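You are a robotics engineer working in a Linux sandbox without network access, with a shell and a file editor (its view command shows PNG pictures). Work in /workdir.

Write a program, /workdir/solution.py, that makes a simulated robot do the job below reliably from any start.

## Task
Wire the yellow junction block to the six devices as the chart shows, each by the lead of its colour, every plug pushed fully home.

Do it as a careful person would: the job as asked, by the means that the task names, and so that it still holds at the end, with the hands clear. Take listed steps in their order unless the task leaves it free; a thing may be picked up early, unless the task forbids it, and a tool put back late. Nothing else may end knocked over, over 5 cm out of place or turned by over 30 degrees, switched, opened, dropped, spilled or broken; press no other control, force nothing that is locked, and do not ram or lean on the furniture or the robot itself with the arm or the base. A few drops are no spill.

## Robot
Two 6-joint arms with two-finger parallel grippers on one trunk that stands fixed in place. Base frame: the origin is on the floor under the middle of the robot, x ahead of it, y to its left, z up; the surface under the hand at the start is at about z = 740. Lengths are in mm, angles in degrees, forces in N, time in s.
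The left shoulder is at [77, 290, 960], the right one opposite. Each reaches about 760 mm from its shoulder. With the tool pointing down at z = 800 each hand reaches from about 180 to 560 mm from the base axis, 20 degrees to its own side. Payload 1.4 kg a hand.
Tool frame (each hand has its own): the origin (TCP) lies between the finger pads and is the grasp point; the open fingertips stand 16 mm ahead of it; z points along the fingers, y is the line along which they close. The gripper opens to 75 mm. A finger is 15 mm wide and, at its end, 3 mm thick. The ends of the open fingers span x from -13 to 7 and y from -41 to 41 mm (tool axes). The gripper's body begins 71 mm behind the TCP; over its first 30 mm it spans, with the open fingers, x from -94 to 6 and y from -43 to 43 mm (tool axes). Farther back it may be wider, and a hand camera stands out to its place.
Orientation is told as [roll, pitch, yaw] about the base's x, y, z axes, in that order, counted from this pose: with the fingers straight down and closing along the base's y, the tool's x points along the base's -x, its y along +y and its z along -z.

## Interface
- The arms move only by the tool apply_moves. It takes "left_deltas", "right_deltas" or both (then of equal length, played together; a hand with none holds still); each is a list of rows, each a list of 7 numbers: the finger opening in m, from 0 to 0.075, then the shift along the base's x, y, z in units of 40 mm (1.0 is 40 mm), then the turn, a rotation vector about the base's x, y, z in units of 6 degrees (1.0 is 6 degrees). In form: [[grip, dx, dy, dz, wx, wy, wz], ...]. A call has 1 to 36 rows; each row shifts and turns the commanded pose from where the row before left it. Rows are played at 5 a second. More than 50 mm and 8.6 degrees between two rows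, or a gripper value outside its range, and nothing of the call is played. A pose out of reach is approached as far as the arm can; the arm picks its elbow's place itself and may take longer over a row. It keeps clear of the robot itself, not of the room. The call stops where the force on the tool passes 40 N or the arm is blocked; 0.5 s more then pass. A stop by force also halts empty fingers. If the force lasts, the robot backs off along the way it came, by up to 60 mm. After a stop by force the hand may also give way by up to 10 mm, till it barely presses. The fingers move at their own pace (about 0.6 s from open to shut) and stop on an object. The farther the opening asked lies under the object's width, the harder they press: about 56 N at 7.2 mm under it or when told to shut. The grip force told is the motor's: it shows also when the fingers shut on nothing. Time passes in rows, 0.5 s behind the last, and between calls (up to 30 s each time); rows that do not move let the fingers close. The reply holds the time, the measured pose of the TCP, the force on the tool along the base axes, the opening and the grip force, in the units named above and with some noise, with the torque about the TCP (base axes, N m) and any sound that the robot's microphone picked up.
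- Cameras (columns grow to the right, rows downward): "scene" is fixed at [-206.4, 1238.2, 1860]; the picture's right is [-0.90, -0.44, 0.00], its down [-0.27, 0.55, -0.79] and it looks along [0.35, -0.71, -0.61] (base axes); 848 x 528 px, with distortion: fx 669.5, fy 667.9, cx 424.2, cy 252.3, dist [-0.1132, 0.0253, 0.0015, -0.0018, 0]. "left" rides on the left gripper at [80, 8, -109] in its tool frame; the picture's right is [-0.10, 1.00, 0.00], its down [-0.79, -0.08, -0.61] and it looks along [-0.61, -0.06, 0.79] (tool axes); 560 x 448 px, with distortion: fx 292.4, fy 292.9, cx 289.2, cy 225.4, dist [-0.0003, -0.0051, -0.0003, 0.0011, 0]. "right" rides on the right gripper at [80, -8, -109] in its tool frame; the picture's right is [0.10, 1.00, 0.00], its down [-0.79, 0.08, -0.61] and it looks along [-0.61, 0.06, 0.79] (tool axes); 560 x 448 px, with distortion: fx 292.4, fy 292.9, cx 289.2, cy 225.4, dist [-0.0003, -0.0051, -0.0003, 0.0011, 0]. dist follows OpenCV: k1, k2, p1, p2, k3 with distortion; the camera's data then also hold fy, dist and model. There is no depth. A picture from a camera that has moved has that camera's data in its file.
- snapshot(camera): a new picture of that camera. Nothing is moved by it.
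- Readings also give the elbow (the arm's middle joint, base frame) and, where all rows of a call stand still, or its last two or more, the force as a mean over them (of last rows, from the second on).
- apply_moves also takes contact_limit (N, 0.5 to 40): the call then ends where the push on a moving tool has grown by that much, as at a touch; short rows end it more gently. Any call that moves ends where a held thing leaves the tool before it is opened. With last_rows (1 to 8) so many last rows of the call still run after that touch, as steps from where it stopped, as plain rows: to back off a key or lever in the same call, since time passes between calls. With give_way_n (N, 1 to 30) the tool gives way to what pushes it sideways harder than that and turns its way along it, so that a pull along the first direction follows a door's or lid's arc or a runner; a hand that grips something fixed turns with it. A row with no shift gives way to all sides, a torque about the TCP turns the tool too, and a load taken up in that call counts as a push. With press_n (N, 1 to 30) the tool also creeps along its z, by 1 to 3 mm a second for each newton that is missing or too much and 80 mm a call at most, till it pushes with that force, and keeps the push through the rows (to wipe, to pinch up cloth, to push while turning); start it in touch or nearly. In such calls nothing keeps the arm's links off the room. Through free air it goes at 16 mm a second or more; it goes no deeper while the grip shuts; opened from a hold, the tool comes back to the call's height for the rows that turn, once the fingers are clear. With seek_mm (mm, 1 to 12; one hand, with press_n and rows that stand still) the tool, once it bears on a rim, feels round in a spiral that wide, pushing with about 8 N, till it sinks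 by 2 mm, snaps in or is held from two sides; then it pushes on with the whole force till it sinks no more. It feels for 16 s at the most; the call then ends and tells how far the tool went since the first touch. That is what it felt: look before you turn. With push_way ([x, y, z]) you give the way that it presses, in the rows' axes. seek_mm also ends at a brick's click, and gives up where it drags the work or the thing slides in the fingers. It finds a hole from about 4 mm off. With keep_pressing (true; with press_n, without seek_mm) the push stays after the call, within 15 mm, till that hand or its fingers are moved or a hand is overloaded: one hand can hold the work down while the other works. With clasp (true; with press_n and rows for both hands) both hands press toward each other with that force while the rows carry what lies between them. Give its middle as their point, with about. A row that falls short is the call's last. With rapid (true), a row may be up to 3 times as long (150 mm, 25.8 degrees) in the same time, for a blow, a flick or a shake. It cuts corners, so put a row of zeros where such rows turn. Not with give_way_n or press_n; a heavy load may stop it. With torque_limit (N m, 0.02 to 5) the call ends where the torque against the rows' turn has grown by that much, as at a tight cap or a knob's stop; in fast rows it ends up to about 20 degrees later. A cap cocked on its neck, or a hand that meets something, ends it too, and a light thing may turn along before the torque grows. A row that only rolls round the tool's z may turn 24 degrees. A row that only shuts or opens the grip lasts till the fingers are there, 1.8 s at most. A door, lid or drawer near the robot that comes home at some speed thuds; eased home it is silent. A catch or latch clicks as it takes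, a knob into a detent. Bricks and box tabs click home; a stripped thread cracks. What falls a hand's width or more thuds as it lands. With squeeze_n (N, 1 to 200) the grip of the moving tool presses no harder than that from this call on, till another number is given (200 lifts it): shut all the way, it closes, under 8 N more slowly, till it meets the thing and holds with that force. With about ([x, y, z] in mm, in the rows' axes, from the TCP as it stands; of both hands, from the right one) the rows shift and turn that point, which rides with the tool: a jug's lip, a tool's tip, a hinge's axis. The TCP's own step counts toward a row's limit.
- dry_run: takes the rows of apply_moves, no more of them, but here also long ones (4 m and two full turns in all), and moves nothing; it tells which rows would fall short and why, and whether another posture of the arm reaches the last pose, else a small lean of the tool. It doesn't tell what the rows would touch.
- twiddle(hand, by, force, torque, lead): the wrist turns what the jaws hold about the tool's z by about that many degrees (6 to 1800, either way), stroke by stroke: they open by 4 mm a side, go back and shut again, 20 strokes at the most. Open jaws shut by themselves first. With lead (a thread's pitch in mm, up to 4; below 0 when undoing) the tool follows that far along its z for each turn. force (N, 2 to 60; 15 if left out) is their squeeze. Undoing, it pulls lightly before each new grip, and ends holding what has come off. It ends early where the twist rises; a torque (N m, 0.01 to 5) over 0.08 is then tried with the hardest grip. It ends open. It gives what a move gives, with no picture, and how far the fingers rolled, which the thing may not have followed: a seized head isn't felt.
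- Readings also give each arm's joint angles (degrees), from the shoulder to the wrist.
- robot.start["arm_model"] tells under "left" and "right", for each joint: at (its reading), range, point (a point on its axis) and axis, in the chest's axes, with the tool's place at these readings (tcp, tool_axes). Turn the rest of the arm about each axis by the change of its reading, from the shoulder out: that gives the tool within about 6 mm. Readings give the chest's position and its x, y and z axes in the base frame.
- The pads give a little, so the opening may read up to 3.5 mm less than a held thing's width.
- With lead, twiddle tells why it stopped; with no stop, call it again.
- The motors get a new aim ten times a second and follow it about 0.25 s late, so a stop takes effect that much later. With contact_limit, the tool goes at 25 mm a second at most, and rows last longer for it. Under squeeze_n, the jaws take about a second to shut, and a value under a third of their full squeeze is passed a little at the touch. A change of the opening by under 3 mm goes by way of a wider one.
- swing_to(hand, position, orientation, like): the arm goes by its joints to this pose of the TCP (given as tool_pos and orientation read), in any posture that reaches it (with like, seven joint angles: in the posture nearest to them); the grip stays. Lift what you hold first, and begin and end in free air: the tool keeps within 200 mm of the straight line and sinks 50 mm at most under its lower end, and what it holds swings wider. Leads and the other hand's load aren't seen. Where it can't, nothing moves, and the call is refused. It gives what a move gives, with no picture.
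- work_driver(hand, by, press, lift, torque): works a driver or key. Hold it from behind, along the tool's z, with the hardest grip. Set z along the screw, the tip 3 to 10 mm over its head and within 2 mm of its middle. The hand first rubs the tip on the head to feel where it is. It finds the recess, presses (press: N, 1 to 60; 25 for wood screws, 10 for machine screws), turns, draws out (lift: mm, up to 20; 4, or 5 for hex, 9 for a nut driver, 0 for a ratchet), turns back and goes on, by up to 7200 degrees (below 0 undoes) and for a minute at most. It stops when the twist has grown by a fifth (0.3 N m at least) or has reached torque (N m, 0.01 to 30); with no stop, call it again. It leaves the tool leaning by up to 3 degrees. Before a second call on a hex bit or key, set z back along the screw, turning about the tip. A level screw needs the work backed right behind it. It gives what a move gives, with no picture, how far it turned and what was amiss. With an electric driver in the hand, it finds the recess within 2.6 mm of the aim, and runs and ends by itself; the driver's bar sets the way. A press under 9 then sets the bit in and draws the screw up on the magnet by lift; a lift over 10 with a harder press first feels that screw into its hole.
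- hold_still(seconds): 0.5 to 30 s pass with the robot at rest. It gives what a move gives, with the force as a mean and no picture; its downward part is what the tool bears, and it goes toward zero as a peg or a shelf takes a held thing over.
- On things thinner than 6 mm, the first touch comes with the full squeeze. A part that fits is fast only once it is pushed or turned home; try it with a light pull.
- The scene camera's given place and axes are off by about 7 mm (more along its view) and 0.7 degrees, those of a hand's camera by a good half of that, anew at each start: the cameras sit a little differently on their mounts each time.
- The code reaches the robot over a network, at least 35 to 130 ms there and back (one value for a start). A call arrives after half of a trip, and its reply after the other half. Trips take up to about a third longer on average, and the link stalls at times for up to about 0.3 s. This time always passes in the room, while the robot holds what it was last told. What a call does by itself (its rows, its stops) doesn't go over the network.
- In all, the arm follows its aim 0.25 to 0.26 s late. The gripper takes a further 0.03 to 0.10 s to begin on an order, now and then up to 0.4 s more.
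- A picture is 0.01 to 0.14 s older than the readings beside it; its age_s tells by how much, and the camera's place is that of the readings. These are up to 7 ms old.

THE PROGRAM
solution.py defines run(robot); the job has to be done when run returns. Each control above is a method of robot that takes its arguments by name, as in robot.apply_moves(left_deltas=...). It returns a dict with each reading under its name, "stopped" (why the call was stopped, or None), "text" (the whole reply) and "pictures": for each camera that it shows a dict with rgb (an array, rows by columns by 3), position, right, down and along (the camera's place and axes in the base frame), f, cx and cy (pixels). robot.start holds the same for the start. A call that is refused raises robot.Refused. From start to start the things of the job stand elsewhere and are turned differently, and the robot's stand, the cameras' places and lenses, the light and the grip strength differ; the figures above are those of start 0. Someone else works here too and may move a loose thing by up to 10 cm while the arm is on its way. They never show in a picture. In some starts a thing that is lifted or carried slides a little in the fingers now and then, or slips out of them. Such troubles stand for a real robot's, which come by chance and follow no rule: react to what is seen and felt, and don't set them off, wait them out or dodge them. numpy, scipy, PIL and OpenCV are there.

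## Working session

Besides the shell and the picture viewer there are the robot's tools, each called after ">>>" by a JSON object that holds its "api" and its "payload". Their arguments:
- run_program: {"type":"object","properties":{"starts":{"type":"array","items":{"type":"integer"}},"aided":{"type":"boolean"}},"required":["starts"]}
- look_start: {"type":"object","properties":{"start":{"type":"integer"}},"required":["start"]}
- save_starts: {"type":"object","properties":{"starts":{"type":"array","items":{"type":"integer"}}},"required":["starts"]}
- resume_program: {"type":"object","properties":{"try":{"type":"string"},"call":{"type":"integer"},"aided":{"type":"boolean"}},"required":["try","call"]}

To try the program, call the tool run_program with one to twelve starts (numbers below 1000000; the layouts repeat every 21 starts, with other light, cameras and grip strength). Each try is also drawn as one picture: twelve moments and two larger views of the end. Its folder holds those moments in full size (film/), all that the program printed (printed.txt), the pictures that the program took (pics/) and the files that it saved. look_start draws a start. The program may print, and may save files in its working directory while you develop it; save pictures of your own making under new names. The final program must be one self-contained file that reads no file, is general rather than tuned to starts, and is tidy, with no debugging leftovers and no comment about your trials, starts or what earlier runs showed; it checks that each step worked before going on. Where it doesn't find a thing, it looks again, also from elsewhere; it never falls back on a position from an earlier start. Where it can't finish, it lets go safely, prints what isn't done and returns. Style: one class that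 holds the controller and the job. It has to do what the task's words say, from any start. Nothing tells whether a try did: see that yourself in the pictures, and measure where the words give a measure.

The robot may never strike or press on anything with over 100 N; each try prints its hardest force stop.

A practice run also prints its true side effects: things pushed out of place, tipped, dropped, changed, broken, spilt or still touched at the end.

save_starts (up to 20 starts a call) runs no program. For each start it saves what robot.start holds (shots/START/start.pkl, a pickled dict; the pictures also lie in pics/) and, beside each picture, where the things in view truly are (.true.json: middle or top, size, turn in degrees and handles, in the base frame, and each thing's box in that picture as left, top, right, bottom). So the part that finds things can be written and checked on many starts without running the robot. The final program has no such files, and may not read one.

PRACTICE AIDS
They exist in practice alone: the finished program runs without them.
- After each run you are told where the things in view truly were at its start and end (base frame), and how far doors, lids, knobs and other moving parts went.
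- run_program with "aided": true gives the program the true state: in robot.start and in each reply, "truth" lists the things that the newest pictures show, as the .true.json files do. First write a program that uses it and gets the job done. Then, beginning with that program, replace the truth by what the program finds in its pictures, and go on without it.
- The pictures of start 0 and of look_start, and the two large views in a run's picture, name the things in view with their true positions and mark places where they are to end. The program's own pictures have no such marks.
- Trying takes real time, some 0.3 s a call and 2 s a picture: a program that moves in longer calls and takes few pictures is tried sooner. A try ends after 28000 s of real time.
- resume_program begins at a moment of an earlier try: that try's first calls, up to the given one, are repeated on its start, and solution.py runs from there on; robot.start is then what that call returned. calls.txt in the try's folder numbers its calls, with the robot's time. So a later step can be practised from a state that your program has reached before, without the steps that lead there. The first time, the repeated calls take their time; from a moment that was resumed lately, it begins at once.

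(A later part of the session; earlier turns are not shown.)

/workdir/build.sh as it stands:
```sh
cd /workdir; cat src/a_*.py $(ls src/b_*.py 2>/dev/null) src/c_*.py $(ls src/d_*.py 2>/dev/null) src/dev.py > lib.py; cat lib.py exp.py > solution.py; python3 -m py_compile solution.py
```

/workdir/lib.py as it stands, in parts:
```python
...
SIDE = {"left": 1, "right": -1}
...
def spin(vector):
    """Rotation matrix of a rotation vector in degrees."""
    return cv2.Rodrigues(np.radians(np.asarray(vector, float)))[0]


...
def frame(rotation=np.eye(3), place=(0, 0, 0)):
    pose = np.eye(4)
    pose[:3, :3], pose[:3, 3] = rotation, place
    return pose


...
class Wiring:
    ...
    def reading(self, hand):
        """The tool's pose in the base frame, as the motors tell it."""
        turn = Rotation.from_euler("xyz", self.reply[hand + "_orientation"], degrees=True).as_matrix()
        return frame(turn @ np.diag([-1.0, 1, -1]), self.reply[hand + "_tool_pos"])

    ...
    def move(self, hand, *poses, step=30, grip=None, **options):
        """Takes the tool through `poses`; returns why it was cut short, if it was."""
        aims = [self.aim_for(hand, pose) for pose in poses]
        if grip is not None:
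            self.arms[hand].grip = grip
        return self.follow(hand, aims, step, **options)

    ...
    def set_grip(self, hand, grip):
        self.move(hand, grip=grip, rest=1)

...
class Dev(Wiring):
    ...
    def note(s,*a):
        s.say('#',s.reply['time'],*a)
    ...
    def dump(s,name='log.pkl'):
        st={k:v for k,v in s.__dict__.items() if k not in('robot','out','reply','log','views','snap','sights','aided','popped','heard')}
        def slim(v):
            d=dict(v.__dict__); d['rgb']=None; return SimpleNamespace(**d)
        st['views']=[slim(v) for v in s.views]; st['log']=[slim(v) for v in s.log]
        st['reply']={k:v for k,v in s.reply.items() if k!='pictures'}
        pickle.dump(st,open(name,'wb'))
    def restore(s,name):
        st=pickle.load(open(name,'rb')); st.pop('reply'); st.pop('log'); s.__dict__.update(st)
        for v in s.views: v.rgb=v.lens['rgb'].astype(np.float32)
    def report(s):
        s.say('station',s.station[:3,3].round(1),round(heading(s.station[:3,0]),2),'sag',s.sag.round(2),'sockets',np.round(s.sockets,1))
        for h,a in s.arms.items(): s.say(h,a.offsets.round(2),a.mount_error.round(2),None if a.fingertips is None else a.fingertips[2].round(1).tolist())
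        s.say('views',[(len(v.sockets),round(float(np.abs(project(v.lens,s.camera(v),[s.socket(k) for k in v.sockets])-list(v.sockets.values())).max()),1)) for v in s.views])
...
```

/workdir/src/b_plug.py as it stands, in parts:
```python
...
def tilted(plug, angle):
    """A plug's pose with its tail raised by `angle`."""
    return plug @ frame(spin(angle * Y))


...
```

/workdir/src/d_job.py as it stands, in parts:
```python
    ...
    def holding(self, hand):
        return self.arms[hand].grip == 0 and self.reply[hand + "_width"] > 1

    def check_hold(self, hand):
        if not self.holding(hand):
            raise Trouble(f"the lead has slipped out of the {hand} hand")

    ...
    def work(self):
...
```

```bash
cd /workdir && sed -n 1,270p src/d_job.py
```

```text
    # ------------------------------------------------------------ looking at the bench

    def sight(self, hand):
        view = self.look(hand)
        return sight_of(view.lens, self.camera(view), self.hidden(view))

    def ends(self, colour):
        return [socket for socket, wanted in self.wanted.items() if wanted == colour]

    def missing(self, colour):
        return [socket for socket in self.ends(colour) if socket not in self.home]

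    def survey(self, thorough):
        """The loose plugs, seen from above. Also checks the filled sockets; both hands end parked."""
        self.sights = []
        places = [(-190, 130, 170, 18)] + thorough * [(-210, 90, 230, -3), (-210, 350, 230, -3), (-170, 340, 170, 18)]
        for hand, side in SIDE.items():
            for x, y, z, lean in places:
                if self.visit(hand, tool_pose((x, side * y, z), lean)):
                    self.sights.append(self.sight(hand))
            self.park(hand)
        self.sights += [self.sight(hand) for hand in SIDE]
        self.home = {socket for socket in self.pushed if self.shows_stub(socket, "any")}
        unsure = [socket for socket in self.home if not self.shows_stub(socket, self.wanted[socket])]
        colours = [colour for colour in COLOURS if self.missing(colour) or set(unsure) & set(self.ends(colour))]
        found = distinct([plug for sight in self.sights
                          for plug in find_plugs(sight, (-170, sight.camera[1, 3]), 240, colours)
                          if plug.match > 0.75 and middle_of(plug.pose)[0] < -22 and is_solid(self.sights, plug)])
        for socket in unsure:
            colour = self.wanted[socket]
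            if sum(plug.colour == colour and plug.match > 0.9 for plug in found) > len(self.missing(colour)):
                self.home.remove(socket)
        plugs = []
        for colour in colours:
            plugs += [plug for plug in found if plug.colour == colour][:len(self.missing(colour))]
        for plug in plugs:
            plug.obstruction = obstruction(self.sights, plug.pose, plug.colour)
        if self.popped:
            tugged = {k for lost in self.pushed - self.home for k in self.ends(self.wanted[lost])}
            self.doubtful |= tugged or self.home
            self.popped = False
        return plugs

    def shows_stub(self, socket, colour):
        """Whether the nearest pictures show a cable of this colour leaving a socket."""
        nearest = sorted(self.sights, key=lambda sight: abs(sight.camera[1, 3] - self.sockets[socket]))[:3]
        points = (self.socket(socket) + grid(np.array([-56, -3, 0]), 1.5 * Y, 2 * X, 5, 8)
                  + np.array([-3, 0, 3])[:, None, None, None] * Z)
        return occupied(nearest, points, colour).max((0, 2)).mean() > 0.4

    def crowding(self, spots, colour):
        """How much lies on the bench about each spot, the lead of this colour aside."""
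        corner, cell = np.array([-340.0, -460, 5]), 4
        points = grid(corner, cell * Y, cell * X, 240, 90)
        total, weight = 0.003, 0.01
        for sight in self.sights:
            others = np.clip(sight.solid - cv2.dilate(sight.shares[colour], np.ones((5, 5), np.uint8)), 0, 1)
            shown = seen_at(sight, np.where(sight.on_bench, others, np.nan), points)
            near = np.isfinite(shown) * np.exp(-np.abs(points[..., 1] - sight.camera[1, 3]) / 100)
            total, weight = total + np.nan_to_num(shown) * near, weight + near
        crowd = cv2.GaussianBlur((total / weight).astype(np.float32), (0, 0), 18 / cell)
        return np.nan_to_num(sample(crowd, (spots[None, :, ::-1] - corner[1::-1]) / cell)[0], nan=1)

    # ------------------------------------------------------------ what the arms can do

    def can_reach(self, hand, pose):
        """Whether the joints reach a pose, with the camera clear of the trunk."""
        camera = self.station @ pose @ self.mount(hand)
        return (camera[0, 3] > 205 or pose[2, 3] > 150) and self.posture(hand, pose, 4) is not None

    def can_take(self, hand, plug, lean=LEAN):
        """Whether the hand gets down to a plug, clear of the boxes and of the plugs in them."""
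        pose = plug @ inverse(held(lean))
        corners = carry(pose, np.vstack([finger_corners(AJAR, side) for side in (1, -1)]))
        edges = corners + np.linspace(0, 1, 8)[:, None, None, None] * (corners[:, None] - corners)
        if ((edges[..., 0] > -3) & (edges[..., 2] < BOX_TOP)).any():
            return False
        for socket in self.home:
            x, y, _ = carry(inverse(plug), self.socket(socket) - np.outer((10, 25, 42), X)).T
            if ((-55 < x) & (x < 6) & (np.abs(y) < 31)).any():
                return False
        return all(self.can_reach(hand, shifted(pose, height * Z)) for height in (0, 110))

    def grasp_of(self, hand, plug):
        """The plug's pose as the fingers will leave it, for they may come a little askew; or None."""
        return next((pose for pose in (turned(plug, angle) for angle in (0, 10, -10, 20, -20))
                     if self.can_take(hand, pose)), None)

    def can_plug(self, hand, socket):
        return all(self.can_reach(hand, frame(place=self.socket(socket) + off) @ inverse(held(LEAN)))
                   for off in (5 * X, 40 * Z - 60 * X))

    def handy(self, spot, socket, headings):
        """The share of `headings` at which a plug on `spot` can be taken straight to a socket."""
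        return max((np.mean([self.can_take(hand, lying(spot, yaw)) for yaw in headings])
                    for hand in self.pluggers[socket]), default=0)

    def aloft(self, hand, x, y, z, early=0):
        """Pose for a hanging lead: the higher the hand, the more its fingers point up and away."""
        rise = ramp(z, 100, HOIST_Z)
        bearing = heading(carry(self.station, (x, y, z)) - self.arms[hand].model.points[0])
        return tool_pose((x, y, z), LEAN + 85 * rise + early * (1 - rise), min(0.5, 1.5 * rise) * bearing)

    def way_up(self, hand):
        """Poses that hoist a lead. The plug is soon tilted up, so that cables slide off its tail."""
        x, y, z = self.tool(hand)[:3, 3]
        way = [shifted(self.tool(hand), 25 * Z)]
        for height in (115, 200, 400, HOIST_Z):
            poses = [self.aloft(hand, (x - 130) / 2, y, height, early) for early in (35, 20, 0)]
            way.append(next((pose for pose in poses if self.can_reach(hand, pose)), poses[-1]))
        return way

    def way_down(self, hand, spot, socket):
        """Poses that lay a hanging lead's lower plug on `spot`, pointing ahead, and end near a socket."""
        x, y = spot
        span = self.sockets[socket] - y
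        return [self.aloft(hand, *place) for place in (
            (x + 35, y, HOIST_Z), (x + 35, y, 490), (x - 20, y, 420), (x - 55, y + 0.3 * span, 300),
            (-150, y + 0.8 * span, 170))]

    # ------------------------------------------------------------ handling a lead

    def holding(self, hand):
        return self.arms[hand].grip == 0 and self.reply[hand + "_width"] > 1

    def check_hold(self, hand):
        if not self.holding(hand):
            raise Trouble(f"the lead has slipped out of the {hand} hand")

    def shut_on(self, hand, widths):
        self.set_grip(hand, 0)
        self.note('width', self.reply[hand + "_width"])
        if not widths[0] < self.reply[hand + "_width"] < widths[1]:
            self.set_grip(hand, AJAR)
            raise Trouble(f"the {hand} fingers did not get a clean hold")

    def pinch(self, hand, grasp, lean, widths):
        """Sets the fingers on the bench about `grasp` and shuts them; returns its pose in the tool frame."""
        pose = grasp @ inverse(held(lean))
        self.go(hand, shifted(pose, 18 * Z), rest=2)
        self.settle(hand, shifted(pose, 18 * Z))
        for _ in range(2):
            self.go_by(hand, (pose[2, 3] - 6 - self.tool(hand)[2, 3]) * Z, step=3, contact_limit=7, rest=2)
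            tool = self.tool(hand)
            height = carry(tool, FINGERTIP)[2]
            self.note('touch', 'height', height.round(1))
            if height < 9:
                break
        else:
            raise Trouble(f"something is in the way of the {hand} fingers")
        self.shut_on(hand, widths)
        along = (carry(tool, FINGERTIP) - carry(pose, FINGERTIP)) @ grasp[:3, 0]
        lean -= turn_of(pose[:3, :3].T @ tool[:3, :3])[1]
        return held(lean, HOLD_AT + along, height if height > 4 else TOUCH_Z)

    def hover(self, job):
        """Brings the fingers over their place and looks again."""
        pose = job.grasp @ inverse(held(job.lean))
        self.go(job.hand, shifted(pose, 110 * Z), shifted(pose, CARRY_Z * Z), grip=AJAR, rest=2)
        return self.sight(job.hand)

    def take_plug(self, job):
        def distance(pose):
            return np.linalg.norm(middle_of(pose) - middle_of(job.plug))

        plugs = find_plugs(self.hover(job), middle_of(job.plug), 40, [job.colour], may_tilt=True)
        seen = min((plug.pose for plug in plugs if plug.match > 0.75 and plug.pose[:3, 0] @ job.plug[:3, 0] > 0.8),
                   key=distance, default=None)
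        if seen is None or distance(seen) > 20:
            raise Trouble(f"the {job.colour} plug is not where it was seen")
        yaw = heading(seen[:3, 0])
        plug = lying(seen[:3, 3] - 20 * level(yaw), yaw)
        tilt = np.interp(np.degrees(np.arcsin(-seen[2, 0])), *TILT_SCALE)
        self.note('tilt', tilt.round(1))
        return tilted(self.pinch(job.hand, plug @ inverse(job.plug) @ job.grasp, job.lean, PLUG_WIDTHS), tilt)

    def take_cable(self, job):
        points = carry(job.grasp, grid(np.array([-28, -8, 3 - PLUG_RADIUS]), Y, X, 17, 16))
        across = occupied([self.hover(job)], points, job.colour).mean(0)
        if across.max() < 0.5:
            raise Trouble(f"the {job.colour} lead has moved")
        grasp = job.grasp @ frame(place=np.average(np.arange(-8, 9), weights=across ** 2) * Y)
        return self.pinch(job.hand, grasp, job.lean, (1, PLUG_WIDTHS[1]))

    def take_from_socket(self, job):
        hand, hold = job.hand, held(job.lean)
        pose = job.grasp @ inverse(hold)
        self.go(hand, shifted(pose, (-40, 0, 90)), shifted(pose, (-10, 0, 30)), grip=AJAR, rest=1)
        self.move(hand, pose, step=4, contact_limit=9, rest=2)
        if np.linalg.norm(gap(self.tool(hand), pose)[0]) > 6:
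            raise Trouble(f"something is in the way of the {hand} fingers")
        self.settle(hand, pose)
        self.shut_on(hand, PLUG_WIDTHS)
        self.pull_out(hand, hold, job.grasp[:3, 3])
        self.pushed.discard(job.source)
        return hold

    def doubt_near(self, y):
        """Marks the plugs that a tug at this y may have drawn back, which makes no sound."""
        for socket in self.home & self.pushed:
            ends = [self.sockets[end] for end in self.ends(self.wanted[socket])]
            if self.missing(self.wanted[socket]) or min(ends) - 60 < y < max(ends) + 60:
                self.doubtful.add(socket)

    def draw(self, hand, *poses):
        """Moves what the hand holds gently; gives up where it is caught twice."""
        for _ in range(2):
            corners = np.array([pose[:3, 3] for pose in (self.tool(hand), *poses)])
            cut_short = self.move(hand, *poses, step=20, contact_limit=10)
            self.check_hold(hand)
            if not cut_short:
                return
            self.note('caught', cut_short)
            self.doubt_near(self.tool(hand)[1, 3])
            away = np.linalg.norm(corners - self.tool(hand)[:3, 3], axis=1)
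            legs = np.diff(corners, axis=0)
            leg = (away[:-1] + away[1:] - np.linalg.norm(legs, axis=1)).argmin()
            self.go_by(hand, -legs[leg] * min(30, away[leg]) / max(1, np.linalg.norm(legs[leg])), step=15)
            poses = poses[leg:]
        raise Trouble(f"the lead in the {hand} hand is caught")

    def hoist(self, hand, way_down):
        """Draws the held lead out from under the others, and lays it on top of them."""
        *way_up, top = self.way_up(hand)
        self.draw(hand, *way_up, top)
        count = 14 + int(np.linalg.norm(gap(top, way_down[0])[0]) / 30)
        shares = (1 - np.cos(np.linspace(0, np.pi, count)[1:])) / 2
        self.go(hand, *(between(top, way_down[0], share) for share in shares), step=48, rest=6)
        self.go(hand, *way_down[1:3], step=12)
        self.go(hand, *way_down[3:], step=20)
        self.check_hold(hand)

    def carry_to(self, hand, hold, goal):
        """Carries what the hand holds over the leads to above `goal`, clear of the boxes."""
        start, end = (shifted(pose, (min(0, -60 - pose[0, 3]), 0, max(0, CARRY_Z - pose[2, 3])))
                      for pose in (self.tool(hand) @ hold, goal))
        turn = heading(end[:3, 0]) - heading(start[:3, 0])
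        halfway = frame(spin(-turn / 2 * Z) @ end[:3, :3], (start[:3, 3] + end[:3, 3]) / 2)
        way = [start, end] if abs(turn) < 150 else [start, halfway, end]
        self.draw(hand, *(pose @ inverse(hold) for pose in way))

    def put_down(self, job, hold):
        """Lays what the hand holds on a good place; if it is caught on the way, where it is."""
        hand = job.hand
        with suppress(Trouble):
            self.carry_to(hand, hold, self.resting_place(job))
        above = self.tool(hand) @ hold
        pose = lying(middle_of(above), heading(above[:3, 0])) @ inverse(hold)
        self.move(hand, shifted(pose, 18 * Z), step=15)
        self.move(hand, pose, step=4, contact_limit=7)
        self.let_go(hand)

    def let_go(self, hand):
        self.set_grip(hand, max(AJAR, self.arms[hand].grip))
        tool = self.tool(hand)
        back = shifted(tool, -40 * tool[:3, 2])
        way = back, shifted(back, max(0, 120 - back[2, 3]) * Z)
        self.move(hand, *(pose for pose in way if self.posture(hand, pose) is not None))

    # ------------------------------------------------------------ plugging in

    def socket_seen(self, hand, hold, socket):
        """Brings the held plug before a socket; returns where the hand's camera sees that."""
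        centre = self.socket(socket)
        points = grid(centre + (0, 12, 12), -Y / 4, -Z / 4, 97, 97)
        self.go(hand, frame(place=centre - 50 * X) @ inverse(hold), step=15)
        for off in (-34 * X, (-36, 4 * SIDE[hand], -6)):
            self.go(hand, frame(place=centre + off) @ inverse(hold), step=15, rest=2)
            view = self.look(hand)
```

```bash
cd /workdir && sed -n 271,515p src/d_job.py
```

```text
            hole = find_hole(sample(view.rgb, project(view.lens, self.camera(view), points)), 4, 6)
            self.note('socket', socket, [] if hole is None else [(-hole).round(1).tolist()])
            if hole is not None:
                return centre - np.r_[0, hole]
        return centre

    def press(self, hand, hold, place, forces, trail=STILL, rock=False):
        """Pushes the held plug at `place` along x with one force after the other; returns how deep it reads."""
        steps = [(force, 0) for force in forces] + [(forces[-1], tilt) for tilt in ROCKING if rock]
        aims = [self.aim_for(hand, frame(place=place) @ inverse(tilted(hold, tilt)), hold[:3, 3], force)
                for force, tilt in steps]
        self.follow(hand, [shifted(aim, trail) for aim in aims])
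        return (self.tool(hand) @ hold)[0, 3]

    def pull_out(self, hand, hold, place):
        popped = self.popped
        for force in range(6, 27, 4):
            depth = self.press(hand, hold, place, [2 - force, -force, -force], rock=force > 12)
            self.note('pull', force, depth.round(1), 'pop' in self.heard)
            if depth < -20:
                self.go(hand, frame(place=place - 30 * X) @ inverse(hold))
                self.popped = popped
                return
        self.press(hand, hold, place, [-12, 0, 5, 10, 15, 15, 7, 0])
        self.let_go(hand)
        raise Trouble(f"the plug in the {hand} hand is stuck")

    def push(self, hand, hold, place):
        """Pushes the held plug in at `place`, rocking it if it wedges. It is home if it snaps and bears a light pull."""
        near = frame(place=place - (PIN + 4) * X) @ inverse(hold)
        self.go(hand, near, step=8, rest=2)
        self.settle(hand, near)
        self.check_hold(hand)
        trail = gap(self.aim_for(hand, near), self.arms[hand].aim)[0]
        self.go_by(hand, (PIN + 4) * X, step=5)
        snapped = "snap" in self.heard
        for rock in (False, True):
            deep = self.press(hand, hold, place, [2, 4, 6, 8, 10, 12, 14, 15, 15, 15], trail, rock)
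            snapped |= "snap" in self.heard
            depth = self.press(hand, hold, place, [11, 7, 3, 0, -2, -4, -4, -4], trail)
            snapped &= "pop" not in self.heard
            self.note('push', place[1:].round(1), snapped, 'rock' * rock, 'deep', deep.round(1), 'pulled', depth.round(1))
            if depth < -17:
                break
            if snapped:
                self.press(hand, hold, place, [-1, 2, 5, 8, 10, 10, 7, 4, 2, 1, 1], trail)
                return True
        self.pull_out(hand, hold, place)
        return False

    def plug_in(self, hand, hold, socket):
        """Plugs in what the hand holds; a pin that misses the hole is tried a little aside."""
        self.carry_to(hand, hold, frame(place=self.socket(socket)))
        self.check(hand, hold, self.wanted[socket], 'carried')
        centre = self.socket_seen(hand, hold, socket) + DROOP * Z
        self.pushed.add(socket)
        self.doubtful.add(socket)
        if not any(self.push(hand, hold, centre + 2.5 * shift) for shift in (STILL, Z, -Z, Y, -Y)):
            self.pushed.remove(socket)
            self.tries.append(("plug", self.socket(socket)))
            raise Trouble(f"the {self.wanted[socket]} plug did not go in")
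        self.doubtful.remove(socket)
        self.let_go(hand)

    # ------------------------------------------------------------ choosing what to do

    def tried(self, what, place):
        """How often something has been tried near a place."""
        return sum(own == what and np.linalg.norm(spot[:2] - place[:2]) < 25 for own, spot in self.tries)

    def landing(self, hand, colour):
        """The socket for the held plug and the way down that leave the other plug best placed; or None."""
        choices = []
        for first, second in permutations(self.ends(colour)):
            if hand in self.pluggers[first]:
                outward = np.sign(self.sockets[second] - self.sockets[first])
                spots = np.array([(x, self.sockets[first] + outward * apart)
                                  for x in (-90, -110, -130) for apart in range(90, 300, 10)])
                costs = (5 * self.crowding(spots, colour) + np.abs(spots[:, 1] - self.sockets[second]) / 1200
                         - spots[:, 0] / 1000 + [0.3 * self.tried(("lay", colour), spot) for spot in spots])
                choices += [(cost, first, second, outward, spot) for cost, spot in zip(costs, spots)]
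        best = None
        for cost, first, second, outward, spot in sorted(choices, key=lambda choice: choice[0]):
            if best and cost > best.cost:
                break
            way = self.way_down(hand, spot, first)
            if all(self.can_reach(hand, pose) for pose in way):
                cost += 2 * (1 - self.handy(spot + (10, 0), second, (0, 25 * outward, 45 * outward)))
                if best is None or cost < best.cost:
                    best = SimpleNamespace(cost=cost, socket=first, spot=spot, way=way)
        return best

    def resting_place(self, job):
        """A clear place for what the hand holds, from which it is easily taken to its socket."""
        sockets = [socket for socket in self.ends(job.colour) if socket not in self.pushed & self.home]
        anchors = [self.socket(socket)[:2] for socket in self.ends(job.colour) if socket not in sockets]
        nearest = min(sockets, key=lambda socket: abs(self.sockets[socket] - self.tool(job.hand)[1, 3]))
        spots = np.array([(x, y) for x in range(-160, -60, 20) for y in range(-360, 400, 20)], float)
        costs = (5 * self.crowding(spots, job.colour) + np.linalg.norm(spots - (-90, self.sockets[nearest]), axis=1) / 400
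                 + [0.3 * self.tried(("lay", job.colour), spot) for spot in spots])
        best, least = job.grasp, np.inf
        for cost, k, yaw in sorted((cost + abs(yaw) / 60, k, yaw) for k, cost in enumerate(costs) for yaw in range(-90, 91, 30)):
            if cost > least:
                break
            goal = lying(spots[k], yaw)
            if all(np.linalg.norm(spots[k] - anchor) < CABLE - 80 for anchor in anchors) and self.can_take(job.hand, goal, job.lean):
                cost += 2 * (1 - max(self.handy(spots[k], socket, (yaw - 35, yaw, yaw + 35)) for socket in sockets))
                if cost < least:
                    best, least = goal, cost
        self.tries.append((("lay", job.colour), middle_of(best)))
        return best

    def hindrance(self, plugs):
        """For each loose lead: how much the later ones get buried, at best, if it is the next."""
        def cover(colour, plug):
            loop = loop_between(*(self.sockets[k] for k in self.ends(colour)))
            body = carry(plug.pose, np.outer((-45, -30, -15, 0), X))[:, None, :2]
            return np.exp(-(np.linalg.norm(loop - body, axis=2).min() / 25) ** 2)

        colours = list({plug.colour: None for plug in plugs if len(self.missing(plug.colour)) == 2})
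        free = np.array([[1 - 0.8 * cover(colour, plug) for plug in plugs] for colour in colours])
        now = np.array([1 - 0.7 * min(1, plug.obstruction) for plug in plugs])
        least = {}
        for order in permutations(range(len(colours))) if colours else ():
            cost = 0.0
            for place, k in enumerate(order[1:], 1):
                buried = 1 - (now * free[list(order[:place])].prod(0))[[plug.colour == colours[k] for plug in plugs]]
                cost += buried.prod() + 0.1 * buried.sum()
            least[colours[order[0]]] = min(cost, least.get(colours[order[0]], cost))
        return least

    def job(self, take, colour, hand, grasp, cost, landing=None, **details):
        """One step: take hold, hoist the lead if there is a landing, then plug in if there is a socket, else lay down.

        A half-wired lead comes first, and what has failed before gets dearer.
        """
        cost += (self.tried(("take", colour), middle_of(grasp)) - 5 * (len(self.missing(colour)) == 1)
                 - SIDE[hand] * grasp[1, 3] / 5000 + (landing.cost if landing else 0))
        details = {"lean": LEAN, "socket": landing and landing.socket, "rescue": True, **details}
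        if details["socket"] is not None:
            cost += self.tried("plug", self.socket(details["socket"]))
        return SimpleNamespace(take=take, colour=colour, hand=hand, grasp=grasp, cost=cost, landing=landing, **details)

    def plug_jobs(self, plugs, landing):
        """Steps that take a lying plug to its socket, or only to a better place."""
        hindrance = self.hindrance(plugs)
        for plug, hand in product(plugs, SIDE):
            colour, sockets = plug.colour, self.missing(plug.colour)
            job = partial(self.job, self.take_plug, colour, hand, plug=plug.pose)
            grasp = self.grasp_of(hand, plug.pose)
            steep = grasp is None
            grasp, lack = between_plugs(plug.pose if steep else grasp, plugs)
            cost = 3 * plug.obstruction + lack / 3
            if steep:
                if self.can_take(hand, grasp, STEEP):
                    yield job(grasp, cost + 2.4, lean=STEEP)
            elif len(sockets) == 1 and hand in self.pluggers[sockets[0]]:
                yield job(grasp, cost, socket=sockets[0], rescue=False)
            elif len(sockets) == 2 and landing(hand, colour):
                yield job(grasp, cost + hindrance[colour], landing(hand, colour), rescue=False)
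            else:
                yield job(grasp, cost + 2.2)

    def socket_jobs(self, landing):
        """Steps that pull a plug out again: to hoist its lead anew, or to seat it afresh."""
        for socket in self.home:
            colour = self.wanted[socket]
            for hand in self.pluggers[socket]:
                job = partial(self.job, self.take_from_socket, colour, hand, frame(place=self.socket(socket)), source=socket)
                if self.missing(colour) and landing(hand, colour):
                    yield job(2.0, landing(hand, colour))
                elif not self.missing(colour) and socket in self.doubtful:
                    yield job(10.0, socket=socket)

    def cable_jobs(self, landing):
        """Steps that take a loose lead by its cable and lay it out anew."""
        for colour in COLOURS:
            for piece in cable_pieces(self.sights, colour) if len(self.missing(colour)) == 2 else ():
                for hand in SIDE:
                    lean = next((lean for lean in (LEAN, STEEP) if self.can_take(hand, piece, lean)), None)
                    if lean:
                        cost = RESCUE + 3 * obstruction(self.sights, piece, colour) + 3 * (not landing(hand, colour))
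                        yield self.job(self.take_cable, colour, hand, piece, cost, landing(hand, colour), lean=lean, socket=None)

    def next_job(self, plugs):
        landing = lru_cache(None)(self.landing)
        jobs = [*self.plug_jobs(plugs, landing), *self.socket_jobs(landing)]
        if all(job.cost > RESCUE for job in jobs):
            jobs += self.cable_jobs(landing)
        return min(jobs, key=lambda job: job.cost, default=None)

    # ------------------------------------------------------------ the job

    def carry_out(self, job):
        hold = job.take(job)
        try:
            if job.landing:
                self.tries.append((("lay", job.colour), job.landing.spot))
                self.hoist(job.hand, job.landing.way)
            if job.socket is not None:
                self.plug_in(job.hand, hold, job.socket)
        finally:
            if self.holding(job.hand):
                self.put_down(job, hold)

    def wire(self):
        """Looks, does the best step, and looks again, until every plug is seen in its socket."""
        thorough = False
        for _ in range(60):
            plugs = self.survey(thorough)
            self.note('plugs', [(p.colour, middle_of(p.pose)[:2].round().tolist(), round(heading(p.pose[:3, 0])), round(p.match, 2), round(p.obstruction, 2)) for p in plugs], sorted(self.home), 'lost', self.pushed - self.home, 'doubt', self.doubtful)
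            loose = len(self.wanted) - len(self.home)
            if not loose and not self.doubtful:
                break
            job = self.next_job(plugs)
            if not thorough and (job is None or job.rescue and len(plugs) < loose):
                thorough = True
                continue
            if job is None:
                break
            thorough = False
            self.note('== job', job.take.__name__[5:], job.colour, middle_of(job.grasp)[:2].round(), job.hand[0], job.socket, round(float(job.cost), 1), job.landing and job.landing.spot.round())
            if job.rescue:
                self.tries.append((("take", job.colour), middle_of(job.grasp)))
            try:
                self.carry_out(job)
            except Trouble as trouble:
                print(f"Trying again: {trouble}.")
                self.note('TROUBLE', trouble)
                self.tries.append((("take", job.colour), middle_of(job.grasp)))
                self.let_go(job.hand)
        self.note('== end')

    def work(self):
        try:
            self.prepare()
            self.wire()
        except Trouble as trouble:
            print(f"Stopped: {trouble}.")
            for hand in SIDE:
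                with suppress(Trouble):
                    self.let_go(hand)
                    self.park(hand)
        undone = [colour for colour in COLOURS if not self.wanted or set(self.ends(colour)) - (self.home - self.doubtful)]
        print(f"Not done: the {', '.join(undone)} lead(s)." if undone else "All six leads are plugged in.")
```

```bash
cd /workdir && cat src/b_plug.py src/b_zchart.py; cat lg.sh
```

```text
# ---------------------------------------------------------------- plugs in pictures

# A plug's frame lies in the front face of its collar, x along the pin.
# Its parts: from, to (along x) and radius.
METAL_PARTS = np.array([(0, 8.5, 2.5), (-11.3, 0, 7.2)])
COLOURED_PARTS = np.array([(-30.2, -11.3, 6.9), (-32, -30, 6.0), (-34, -32, 4.8), (-39, -34, 3.9),
                           (-44.5, -39, 3.3), (-58, -44.5, 2.25)])
PLUG_RADIUS = 7.2
PIN = 9.0
TILT_SCALE = (6.5, 10, 20), (0, 8, 20)   # the tilt that a plug's outline fits, and its true tilt
# Each colour against the bench's, as logarithms: red over blue, and magenta over green.
VIVID = {"orange": (1.41, -0.02), "yellow": (1.46, -0.41), "green": (0.04, -0.47), "purple": (0.0, 0.43)}
NEUTRAL = 0.19                     # red over blue of grey, black and metal
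COLOURS = [*VIVID, "grey", "black"]
BENCH_CORNERS = np.array([(-330, -425), (-3, 432)])


def tint_of(rgb):
    """Logarithms of red over blue, of magenta over green, and of the brightness."""
    return np.log(rgb + 3) @ np.float32([[1, 0.5, 1 / 3], [0, -1, 1 / 3], [-1, 0.5, 1 / 3]])


def ramp(value, low, high):
    return np.clip((value - low) / (high - low), 0, 1)


def finger_corners(opening, side):
    """Corners of a finger in the tool frame."""
    corners = np.array([(7, 0, 16.5), (-3, 0, 16.5), (7, 3, 16.5), (-3, 3, 16.5),
                        (7, 0, -50), (-62, 0, -50), (7, 24, -50), (-62, 24, -50)])
    return (corners + opening / 2 * Y) * (1, side, 1)


def hand_mask(lens, mount, opening):
    """True where a hand's picture shows the hand itself."""
    mask = np.zeros(lens["rgb"].shape[:2], np.uint8)
    for side in (1, -1):
        outline = cv2.convexHull(project(lens, mount, finger_corners(opening, side)).astype(np.float32))
        cv2.fillConvexPoly(mask, np.round(outline * 8).astype(np.int32), 1, shift=3)
    mask[int(project(lens, mount, (-62, 0, -50))[1]):] = 1
    return mask > 0


def bench_tint(tint, on_bench):
    """The bench's own tint at each pixel, soft shadows included."""
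    small, weight = tint[::4, ::4], on_bench[::4, ::4].astype(np.float32)
    bench = np.median(small[weight > 0] if weight.any() else small.reshape(-1, 3), axis=0)
    for spread, reach in ((0.12, 24), (0.08, 10), (0.07, 4), (0.06, 2.5)):
        alike = weight * np.exp(-(((small - bench) * (1, 1, 0.2)) ** 2).sum(2) / spread ** 2).astype(np.float32)
        bench = ((cv2.GaussianBlur(small * alike[..., None], (0, 0), reach) + 0.01 * bench)
                 / (cv2.GaussianBlur(alike, (0, 0), reach)[..., None] + 0.01))
    return cv2.resize(bench.astype(np.float32), tint.shape[1::-1])


def sight_of(lens, camera, hidden):
    """A picture of the bench, sorted by how much each pixel shows of each lead's colour."""
    height, width = hidden.shape
    ray = rays(lens, camera, np.mgrid[:height, :width][::-1].reshape(2, -1).T).reshape(height, width, 3)
    ground = camera[:2, 3] - ray[..., :2] * (camera[2, 3] / np.minimum(ray[..., 2:], -1e-3))
    on_bench = ~hidden & ((ground > BENCH_CORNERS[0]) & (ground < BENCH_CORNERS[1])).all(2)
    tint = tint_of(cv2.GaussianBlur(lens["rgb"].astype(np.float32), (0, 0), 0.7))
    tint = tint - bench_tint(tint, on_bench)
    tints = np.float32(list(VIVID.values()))
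    length = np.linalg.norm(tints, axis=1)
    along = tint[..., :2] @ (tints.T / length)
    shares = {name: ramp(along[..., k] / length[k], 0.25, 0.75) * (along.argmax(2) == k)
              for k, name in enumerate(VIVID)}
    vivid = np.max(list(shares.values()), axis=0)
    plain = 1 - cv2.dilate(ramp(vivid, 0.1, 0.6), np.ones((5, 5), np.uint8))
    neutral = ramp(tint[..., 0] / NEUTRAL, 0.25, 0.75)
    dark = ramp(-tint[..., 2], 0.15, 0.35)
    black = dark * ramp(tint[..., 0] - 0.15 * tint[..., 2], 0.07, 0.17) * (1 - vivid)
    shares.update(grey=neutral * (1 - dark) * plain, black=black)
    solid = np.max([vivid, neutral, black], axis=0)
    sure = {**shares, "black": black * ramp(-tint[..., 2], 0.25, 0.45) * plain, "any": solid}
    traces = {name: np.where(on_bench, ramp(cv2.GaussianBlur(share, (0, 0), 0.8), 0.15, 0.45), np.nan)
              for name, share in sure.items()}
    return SimpleNamespace(lens=lens, camera=camera, hidden=hidden, on_bench=on_bench, shares=shares, solid=solid,
                           plain=plain, traces=traces,
                           rays=(ray / np.linalg.norm(ray, axis=2, keepdims=True)).astype(np.float32))


def seen_at(sight, image, points):
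    """Values of one of a sight's images where it shows `points`."""
    return sample(image, project(sight.lens, sight.camera, points))


def window_on(sight, plug, colour, reach):
    """Rays, colour shares, solidity and weights of the pixels within `reach` of a plug's axis."""
    ends = carry(plug, np.outer((-48, 4), X))
    scale = sight.lens["f"] / np.linalg.norm(ends.mean(0) - sight.camera[:3, 3])
    mask = np.zeros(sight.hidden.shape, np.uint8)
    cv2.line(mask, *project(sight.lens, sight.camera, ends).round().astype(int).tolist(), 1, int(2 * reach * scale) + 1)
    stride = max(1, int(scale * 0.9 + 0.5))
    where = tuple(stride * k for k in np.nonzero((mask & ~sight.hidden)[::stride, ::stride]))
    others = np.max([sight.shares[name][where] for name in VIVID if name != colour], axis=0)
    return SimpleNamespace(eye=sight.camera[:3, 3], focal=sight.lens["f"], rays=sight.rays[where],
                           own=sight.shares[colour][where], solid=sight.solid[where], uncovered=1 - others,
                           plain=sight.plain[where], like_metal={"grey": 1, "black": 1, "yellow": 0.5}.get(colour, 0))


def silhouette(window, plug):
    """How much of each of a window's pixels the plug's coloured parts and its metal would take up."""
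    axis, origin = plug[:3, 0].astype(np.float32), (plug[:3, 3] - window.eye).astype(np.float32)
    cos = window.rays @ axis
    sin2 = np.maximum(1 - cos * cos, 1e-3)
    aside2 = (window.rays @ np.cross(axis, origin)) ** 2 / sin2
    along = (cos * (window.rays @ origin) - axis @ origin) / sin2
    stretch = sin2 / np.maximum(cos * cos, 0.04)
    blur = 2.5 * np.linalg.norm(origin) / window.focal
    covers = []
    for parts in (COLOURED_PARTS, METAL_PARTS):
        first, last, radius = parts.T.astype(np.float32)[..., None]
        inside = (radius - np.sqrt(aside2 + (along - np.clip(along, first, last)) ** 2 * stretch)).max(0)
        covers.append(np.clip(0.5 + inside / blur, 0, 1))
    coloured, metal = covers
    return (coloured, metal * (1 - coloured)) if axis @ origin > 0 else (coloured * (1 - metal), metal)


def plug_misfit(window, plug):
    coloured, metal = silhouette(window, plug)
    return np.r_[(window.own - coloured) * (1 - metal * window.like_metal) * window.uncovered,
                 (window.solid - coloured - metal) * window.plain]


def plug_doubt(window, plug):
    """The misfit in one number. What the plug lacks counts most, as what is left over may be another plug."""
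    misfit = plug_misfit(window, plug)
    return (misfit ** 2 * np.where(misfit < 0, 2.5, 1)).sum()


def plug_match(sight, plug, colour):
    """From 0 to 1: how well the picture shows a plug of that colour at that pose."""
    window = window_on(sight, plug, colour, 11)
    coloured, metal = silhouette(window, plug)
    shown = seen_at(sight, ~sight.hidden, carry(plug, np.outer((-42, -30, -20, -10, 0), X))[None])
    if not (shown > 0.5).all() or metal.sum() < 3:
        return 0.0
    own = window.own * (1 - metal * window.like_metal)
    shape = (own * coloured).sum() / np.sqrt((own * own).sum() * (window.uncovered * coloured ** 2).sum() + 1e-3)
    collar = 1 - ((1 - window.solid) * window.plain * metal).sum() / metal.sum()
    crowd = window.solid[coloured + metal < 0.1].mean()
    return float(shape * min(1.0, 0.25 + collar) * min(1.0, 1.6 - crowd))


def fit_plug(sight, guess, colour, may_tilt):
    """The pose near `guess` at which the picture shows a lying plug."""
    def pose_of(values):
        plug = lying(middle_of(guess)[:2] + values[:2], heading(guess[:3, 0]) + 2 * values[2])
        return tilted(plug, np.clip(3 + 4 * values[3], 0, 22)) if may_tilt else plug

    def misfit(values):
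        return np.r_[plug_misfit(window, pose_of(values)), values / 10]

    def slopes(values):
        return np.transpose([misfit(values + step) - misfit(values - step) for step in 0.5 * np.eye(len(values))])

    best = np.zeros(3 + may_tilt)
    for _ in range(2):
        window = window_on(sight, pose_of(best), colour, 12)
        best = least_squares(misfit, best, jac=slopes, method="lm", ftol=1e-3).x
    return pose_of(best)


def find_plugs(sight, around, reach, colours, may_tilt=False):
    """The plugs that lie on the bench within `reach` of `around`, best match first."""
    corner = np.array([min(around[0] + reach, -8), around[1] + reach, PLUG_RADIUS])
    points = grid(corner, -Y, -X, 2 * reach, int(corner[0] - max(around[0] - reach, BENCH_CORNERS[0, 0])))
    disc = cv2.getStructuringElement(cv2.MORPH_ELLIPSE, (11, 11)).astype(np.float32)
    found = []
    for colour in colours:
        share = np.nan_to_num(seen_at(sight, sight.shares[colour] * sight.on_bench, points))
        score = cv2.GaussianBlur(cv2.filter2D(share, -1, disc / disc.sum()), (0, 0), 2)
        for row, column in peaks(score, 9, 0.6)[:5]:
            middle = points[row, column]
            window = window_on(sight, lying(middle, 0) @ frame(place=2 * X), colour, 30)
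            guesses = [lying(middle + shift * level(yaw), yaw) for yaw in range(0, 360, 15) for shift in (-6, 0, 6)]
            guesses.sort(key=partial(plug_doubt, window))
            for guess in guesses[0], next(other for other in guesses if other[:3, 0] @ guesses[0][:3, 0] < -0.7):
                plug = fit_plug(sight, guess, colour, may_tilt)
                found.append(SimpleNamespace(colour=colour, pose=plug, match=plug_match(sight, plug, colour)))
    return distinct(found)


def lying(middle, yaw):
    """Pose of a plug that lies on the bench with the middle of its coloured body at `middle`."""
    return frame(spin(yaw * Z), np.r_[middle[:2], PLUG_RADIUS] + 20 * level(yaw))


def middle_of(plug):
    return carry(plug, -20 * X)


def distinct(plugs):
    """Of plugs that would lie in one place, keeps the best match."""
    kept = []
    for plug in sorted(plugs, key=lambda plug: -plug.match):
        if plug.match > 0.6 and all(np.linalg.norm(middle_of(plug.pose) - middle_of(other.pose)) > 13 for other in kept):
            kept.append(plug)
    return kept


def turned(plug, angle):
    """A plug's pose, turned about the upright through its middle."""
    return plug @ frame(place=-20 * X) @ frame(spin(angle * Z)) @ frame(place=20 * X)


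def tilted(plug, angle):
    """A plug's pose with its tail raised by `angle`."""
    return plug @ frame(spin(angle * Y))


def held(lean, along=HOLD_AT, height=TOUCH_Z):
    """Pose in the tool frame of a plug taken with the fingertips `height` above the bench."""
    tool = tool_pose((0, 0, 0), lean)
    return inverse(shifted(tool, (along, 0, height - PLUG_RADIUS) - carry(tool, FINGERTIP)))


def loop_between(first, second):
    """Points (x, y) along which a lead comes to lie between the sockets at these two y."""
    t = np.linspace(0, 1, 60)
    span = second - first
    depth = 0.44 * np.sqrt(max(CABLE ** 2 - span ** 2, 0))
    return np.c_[-45 - depth * 4 * t * (1 - t), first + span * t * t * (3 - 2 * t)]


def occupied(sights, points, colour):
    """From 0 to 1 for each point: how far all pictures that show it agree that this colour is there."""
    flat = points.reshape(len(points), -1, 3)
    shown = np.fmin.reduce([seen_at(sight, sight.traces[colour], flat) for sight in sights])
    return np.nan_to_num(shown).reshape(points.shape[:-1])


def is_solid(sights, plug):
    """Whether no picture shows the bare bench where a plug's body would be."""
    return occupied(sights, carry(plug.pose, grid(np.array([-28, -3, 0]), 2 * Y, 2 * X, 4, 8)), "any").mean() > 0.6


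def obstruction(sights, pose, colour):
    """How many cables of other colours pass where the fingers take hold of a plug, or over its tail."""
    heights = np.arange(2.0, 46, 3)
    local = grid(np.array([-62, -15, -pose[2, 3]]), 2 * X, 2 * Y, 35, 16)
    points = carry(pose, local) + heights[:, None, None, None] * Z
    others = {name: occupied(sights, points, name) for name in COLOURS if name != colour}
    for sight in sights:
        ray = points - sight.camera[:3, 3]
        from_collar = np.linalg.norm(np.cross(ray, carry(pose, -3 * X) - sight.camera[:3, 3]), axis=-1)
        for name in others.keys() - VIVID.keys():
            others[name] *= from_collar > 13 * np.linalg.norm(ray, axis=-1)
    harm = np.max(list(others.values()), axis=0) * (0.3 + 0.7 * ramp(heights, 9, 14))[:, None, None]
    return float((harm.max(0) * np.where(local[..., 0] < -39, 0.4, 1)).sum() * 4 / 180)


def between_plugs(grasp, plugs):
    """A grasp moved aside so that the fingertips come down between the plugs, and how many mm they still lack."""
    axes = np.vstack([carry(plug.pose, np.outer(np.arange(-32, 1, 2), X)) for plug in plugs])
    tips = np.array([(x, side * (AJAR / 2 + 1.5), 0) for x in (-26, -21, -16) for side in (1, -1)])

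    def lack(pose):
        return max(0, 9.5 - np.linalg.norm(carry(pose, tips)[:, None] - axes, axis=2).min())

    best = min((grasp @ frame(place=aside * Y) for aside in (0, 2, -2, 4, -4, 6, -6)), key=lack)
    return best, lack(best)


def cable_pieces(sights, colour):
    """Poses, as of plugs, at which a straight piece of this colour's lead lies on the bench."""
    points = grid(np.array([-240.0, BENCH_CORNERS[0, 1], 3]), 2 * Y, 2 * X, 440, 105)
    shown = occupied(sights, points, colour).astype(np.float32)
    yaws, scores = range(-90, 90, 15), []
    for yaw in yaws:
        end = (7 * level(yaw)[1::-1]).round().astype(int)
        stroke = cv2.line(np.zeros((15, 15), np.float32), (7 - end).tolist(), (7 + end).tolist(), 1)
        scores.append(cv2.GaussianBlur(cv2.filter2D(shown, -1, stroke / stroke.sum()), (0, 0), 0.7))
    return [lying(points[row, column], yaws[np.argmax([score[row, column] for score in scores])])
            for row, column in peaks(np.max(scores, axis=0), 6, 0.6)[:30]]


# ---------------------------------------------------------------- the chart

SHEET = (400, 320)                 # pixels of the chart seen head-on
CHART_ROWS = 72 + 44 * np.arange(6)
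# The printed colours against the paper's, as tint_of gives them.
PRINTED = {"orange": (1.3, -0.05, -0.7), "yellow": (1.45, -0.55, -0.65), "green": (-0.3, -0.55, -0.95),
           "purple": (-0.4, 0.5, -0.7), "grey": (-0.15, 0.0, -0.4), "black": (-0.1, 0.0, -1.4)}


def sheets(rgb):
    """Homographies from a head-on sheet to the large, bright, four-sided thing in an upside-down picture."""
    white = cv2.GaussianBlur(rgb.min(2), (0, 0), 0.8)
    square = np.float32([(0, 0), (1, 0), (1, 1), (0, 1)]) * np.float32(SHEET)
    for share in (0.8, 0.7, 0.88, 0.6):
        mask = (white > share * np.percentile(white, 97)).astype(np.uint8)
        outlines = cv2.findContours(mask, cv2.RETR_EXTERNAL, cv2.CHAIN_APPROX_NONE)[0]
        hull = cv2.approxPolyDP(cv2.convexHull(max(outlines, key=cv2.contourArea)), 2.5, True)[:, 0]
        ends = np.c_[hull, np.ones(len(hull))]
        sides = np.cross(ends, np.roll(ends, -1, 0))
        for chosen in combinations(np.argsort(-np.hypot(sides[:, 0], sides[:, 1]))[:5], 4):
            corners = np.cross(sides[sorted(chosen)], np.roll(sides[sorted(chosen)], -1, 0))
            if np.abs(corners[:, 2]).min() > 1:
                corners = np.float32(corners[:, :2] / corners[:, 2:])
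                yield cv2.getPerspectiveTransform(square, np.roll(corners, -corners.sum(1).argmax(), 0))


def lettering(patch):
    """The dark print in the middle of a patch, cut to its bounds and brought to one size."""
    grey = patch.mean(2)
    core = grey[len(grey) // 4:-len(grey) // 4, grey.shape[1] // 6:-grey.shape[1] // 6]
    dark, light = np.percentile(core, (3, 85))
    ink = 1 - ramp(grey, dark, light + 1)
    labels = cv2.connectedComponents((ink > 0.5).astype(np.uint8), connectivity=4)[1]
    rows, columns = np.nonzero(~np.isin(labels, np.r_[0, labels[[0, -1]].ravel(), labels[:, [0, -1]].ravel()]))
    if len(rows) < 0.03 * grey.size:
        return np.zeros(96 * 20)
    (top, bottom), (left, right) = np.percentile(rows, (0.5, 99.5)), np.percentile(columns, (0.5, 99.5))
    word = sample(ink, np.stack(np.meshgrid(np.linspace(left, right, 96), np.linspace(top, bottom, 20)), -1))
    word = cv2.GaussianBlur(word, (0, 0), 2).ravel()
    return unit(word - word.mean())


def chart_rows(rgb, hidden):
    """Colour and lettering of the device in each of the chart's rows, or None if they aren't all in view."""
    for homography in sheets(rgb):
        sheet, covered = (cv2.warpPerspective(image, homography, SHEET, flags=cv2.WARP_INVERSE_MAP | cv2.INTER_LINEAR,
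                                              borderValue=1) for image in (rgb, hidden.astype(np.float32)))
        tint = tint_of(sheet)
        profile = np.median(tint[:, np.r_[62:90, 232:260]], axis=1)
        bars, numbered, words = [], 0, []
        for row in CHART_ROWS:
            paper = np.median(profile[row - 16:row], axis=0)
            bars.append(max(profile[row + 4:row + 19] - paper, key=np.linalg.norm))
            numbered += np.median(tint[row - 12:row + 12, 20:54, 0]) - paper[0] > 0.7
            cell = np.s_[row - 20:row + 21, 266:392]
            words.append(lettering(sheet[cell]) * (covered[cell].mean() < 0.1))
        unlike = np.linalg.norm(np.array(bars)[:, None] - list(PRINTED.values()), axis=2)
        rows, colours = linear_sum_assignment(unlike)
        if numbered >= 5 and unlike[rows, colours].max() < 0.7:
            return [list(PRINTED)[k] for k in colours], np.array(words)
    return None
grep '^#' runs/$1/dev.txt | grep -E "${2:-job|TROUBLE|touch|push|socket|hover}" | sed 's/np.float64//g' | cut -c3-${3:-140}
```

```bash
cd /workdir && cp -r src src_v4 && cat > exp.py <<'EOF'
RESUME=None
STRESS=True
class Run(Dev):
    def prepare(s):
        if s.robot.start['time']>1:
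            s.restore(RESUME)
            for h in SIDE: s.arms[h].aim=s.reading(h)
        else:
            super().prepare(); s.report(); s.dump('cal.pkl')
        s.rng=np.random.default_rng(int(abs(sum(s.robot.start['left_tool_pos']))*10)); s.drops=1*STRESS
    def go(s,hand,*poses,**o):
        if s.__dict__.get('drops') and s.holding(hand) and o.get('step') in (48,12,20) and s.rng.random()<.12:
            s.drops-=1; s.note('TROUBLE drop',o.get('step')); s.set_grip(hand,20); s.move(hand,rest=5); s.check_hold(hand)
        return super().go(hand,*poses,**o)
    def plug_in(s,hand,hold,socket):
        if STRESS and s.rng.random()<.4:
            e=s.rng.choice([-1,1])*s.rng.uniform(6,14); s.note('TROUBLE tilt error',round(e,1)); hold=hold@frame(place=-22*X)@frame(spin(e*Y))@frame(place=22*X) if s.rng.random()<.5 else tilted(hold,e)
        return super().plug_in(hand,hold,socket)
def run(robot):
    d=Run(robot)
    try: d.work()
    finally: d.dump()
EOF
sh build.sh; ls runs | tail -12
```

```text
017_start136
017_start137
017_start140
017_start143
017_start146
018_start134
019_start147
019_start158
019_start162
019_start165
019_start166
019_start167
```

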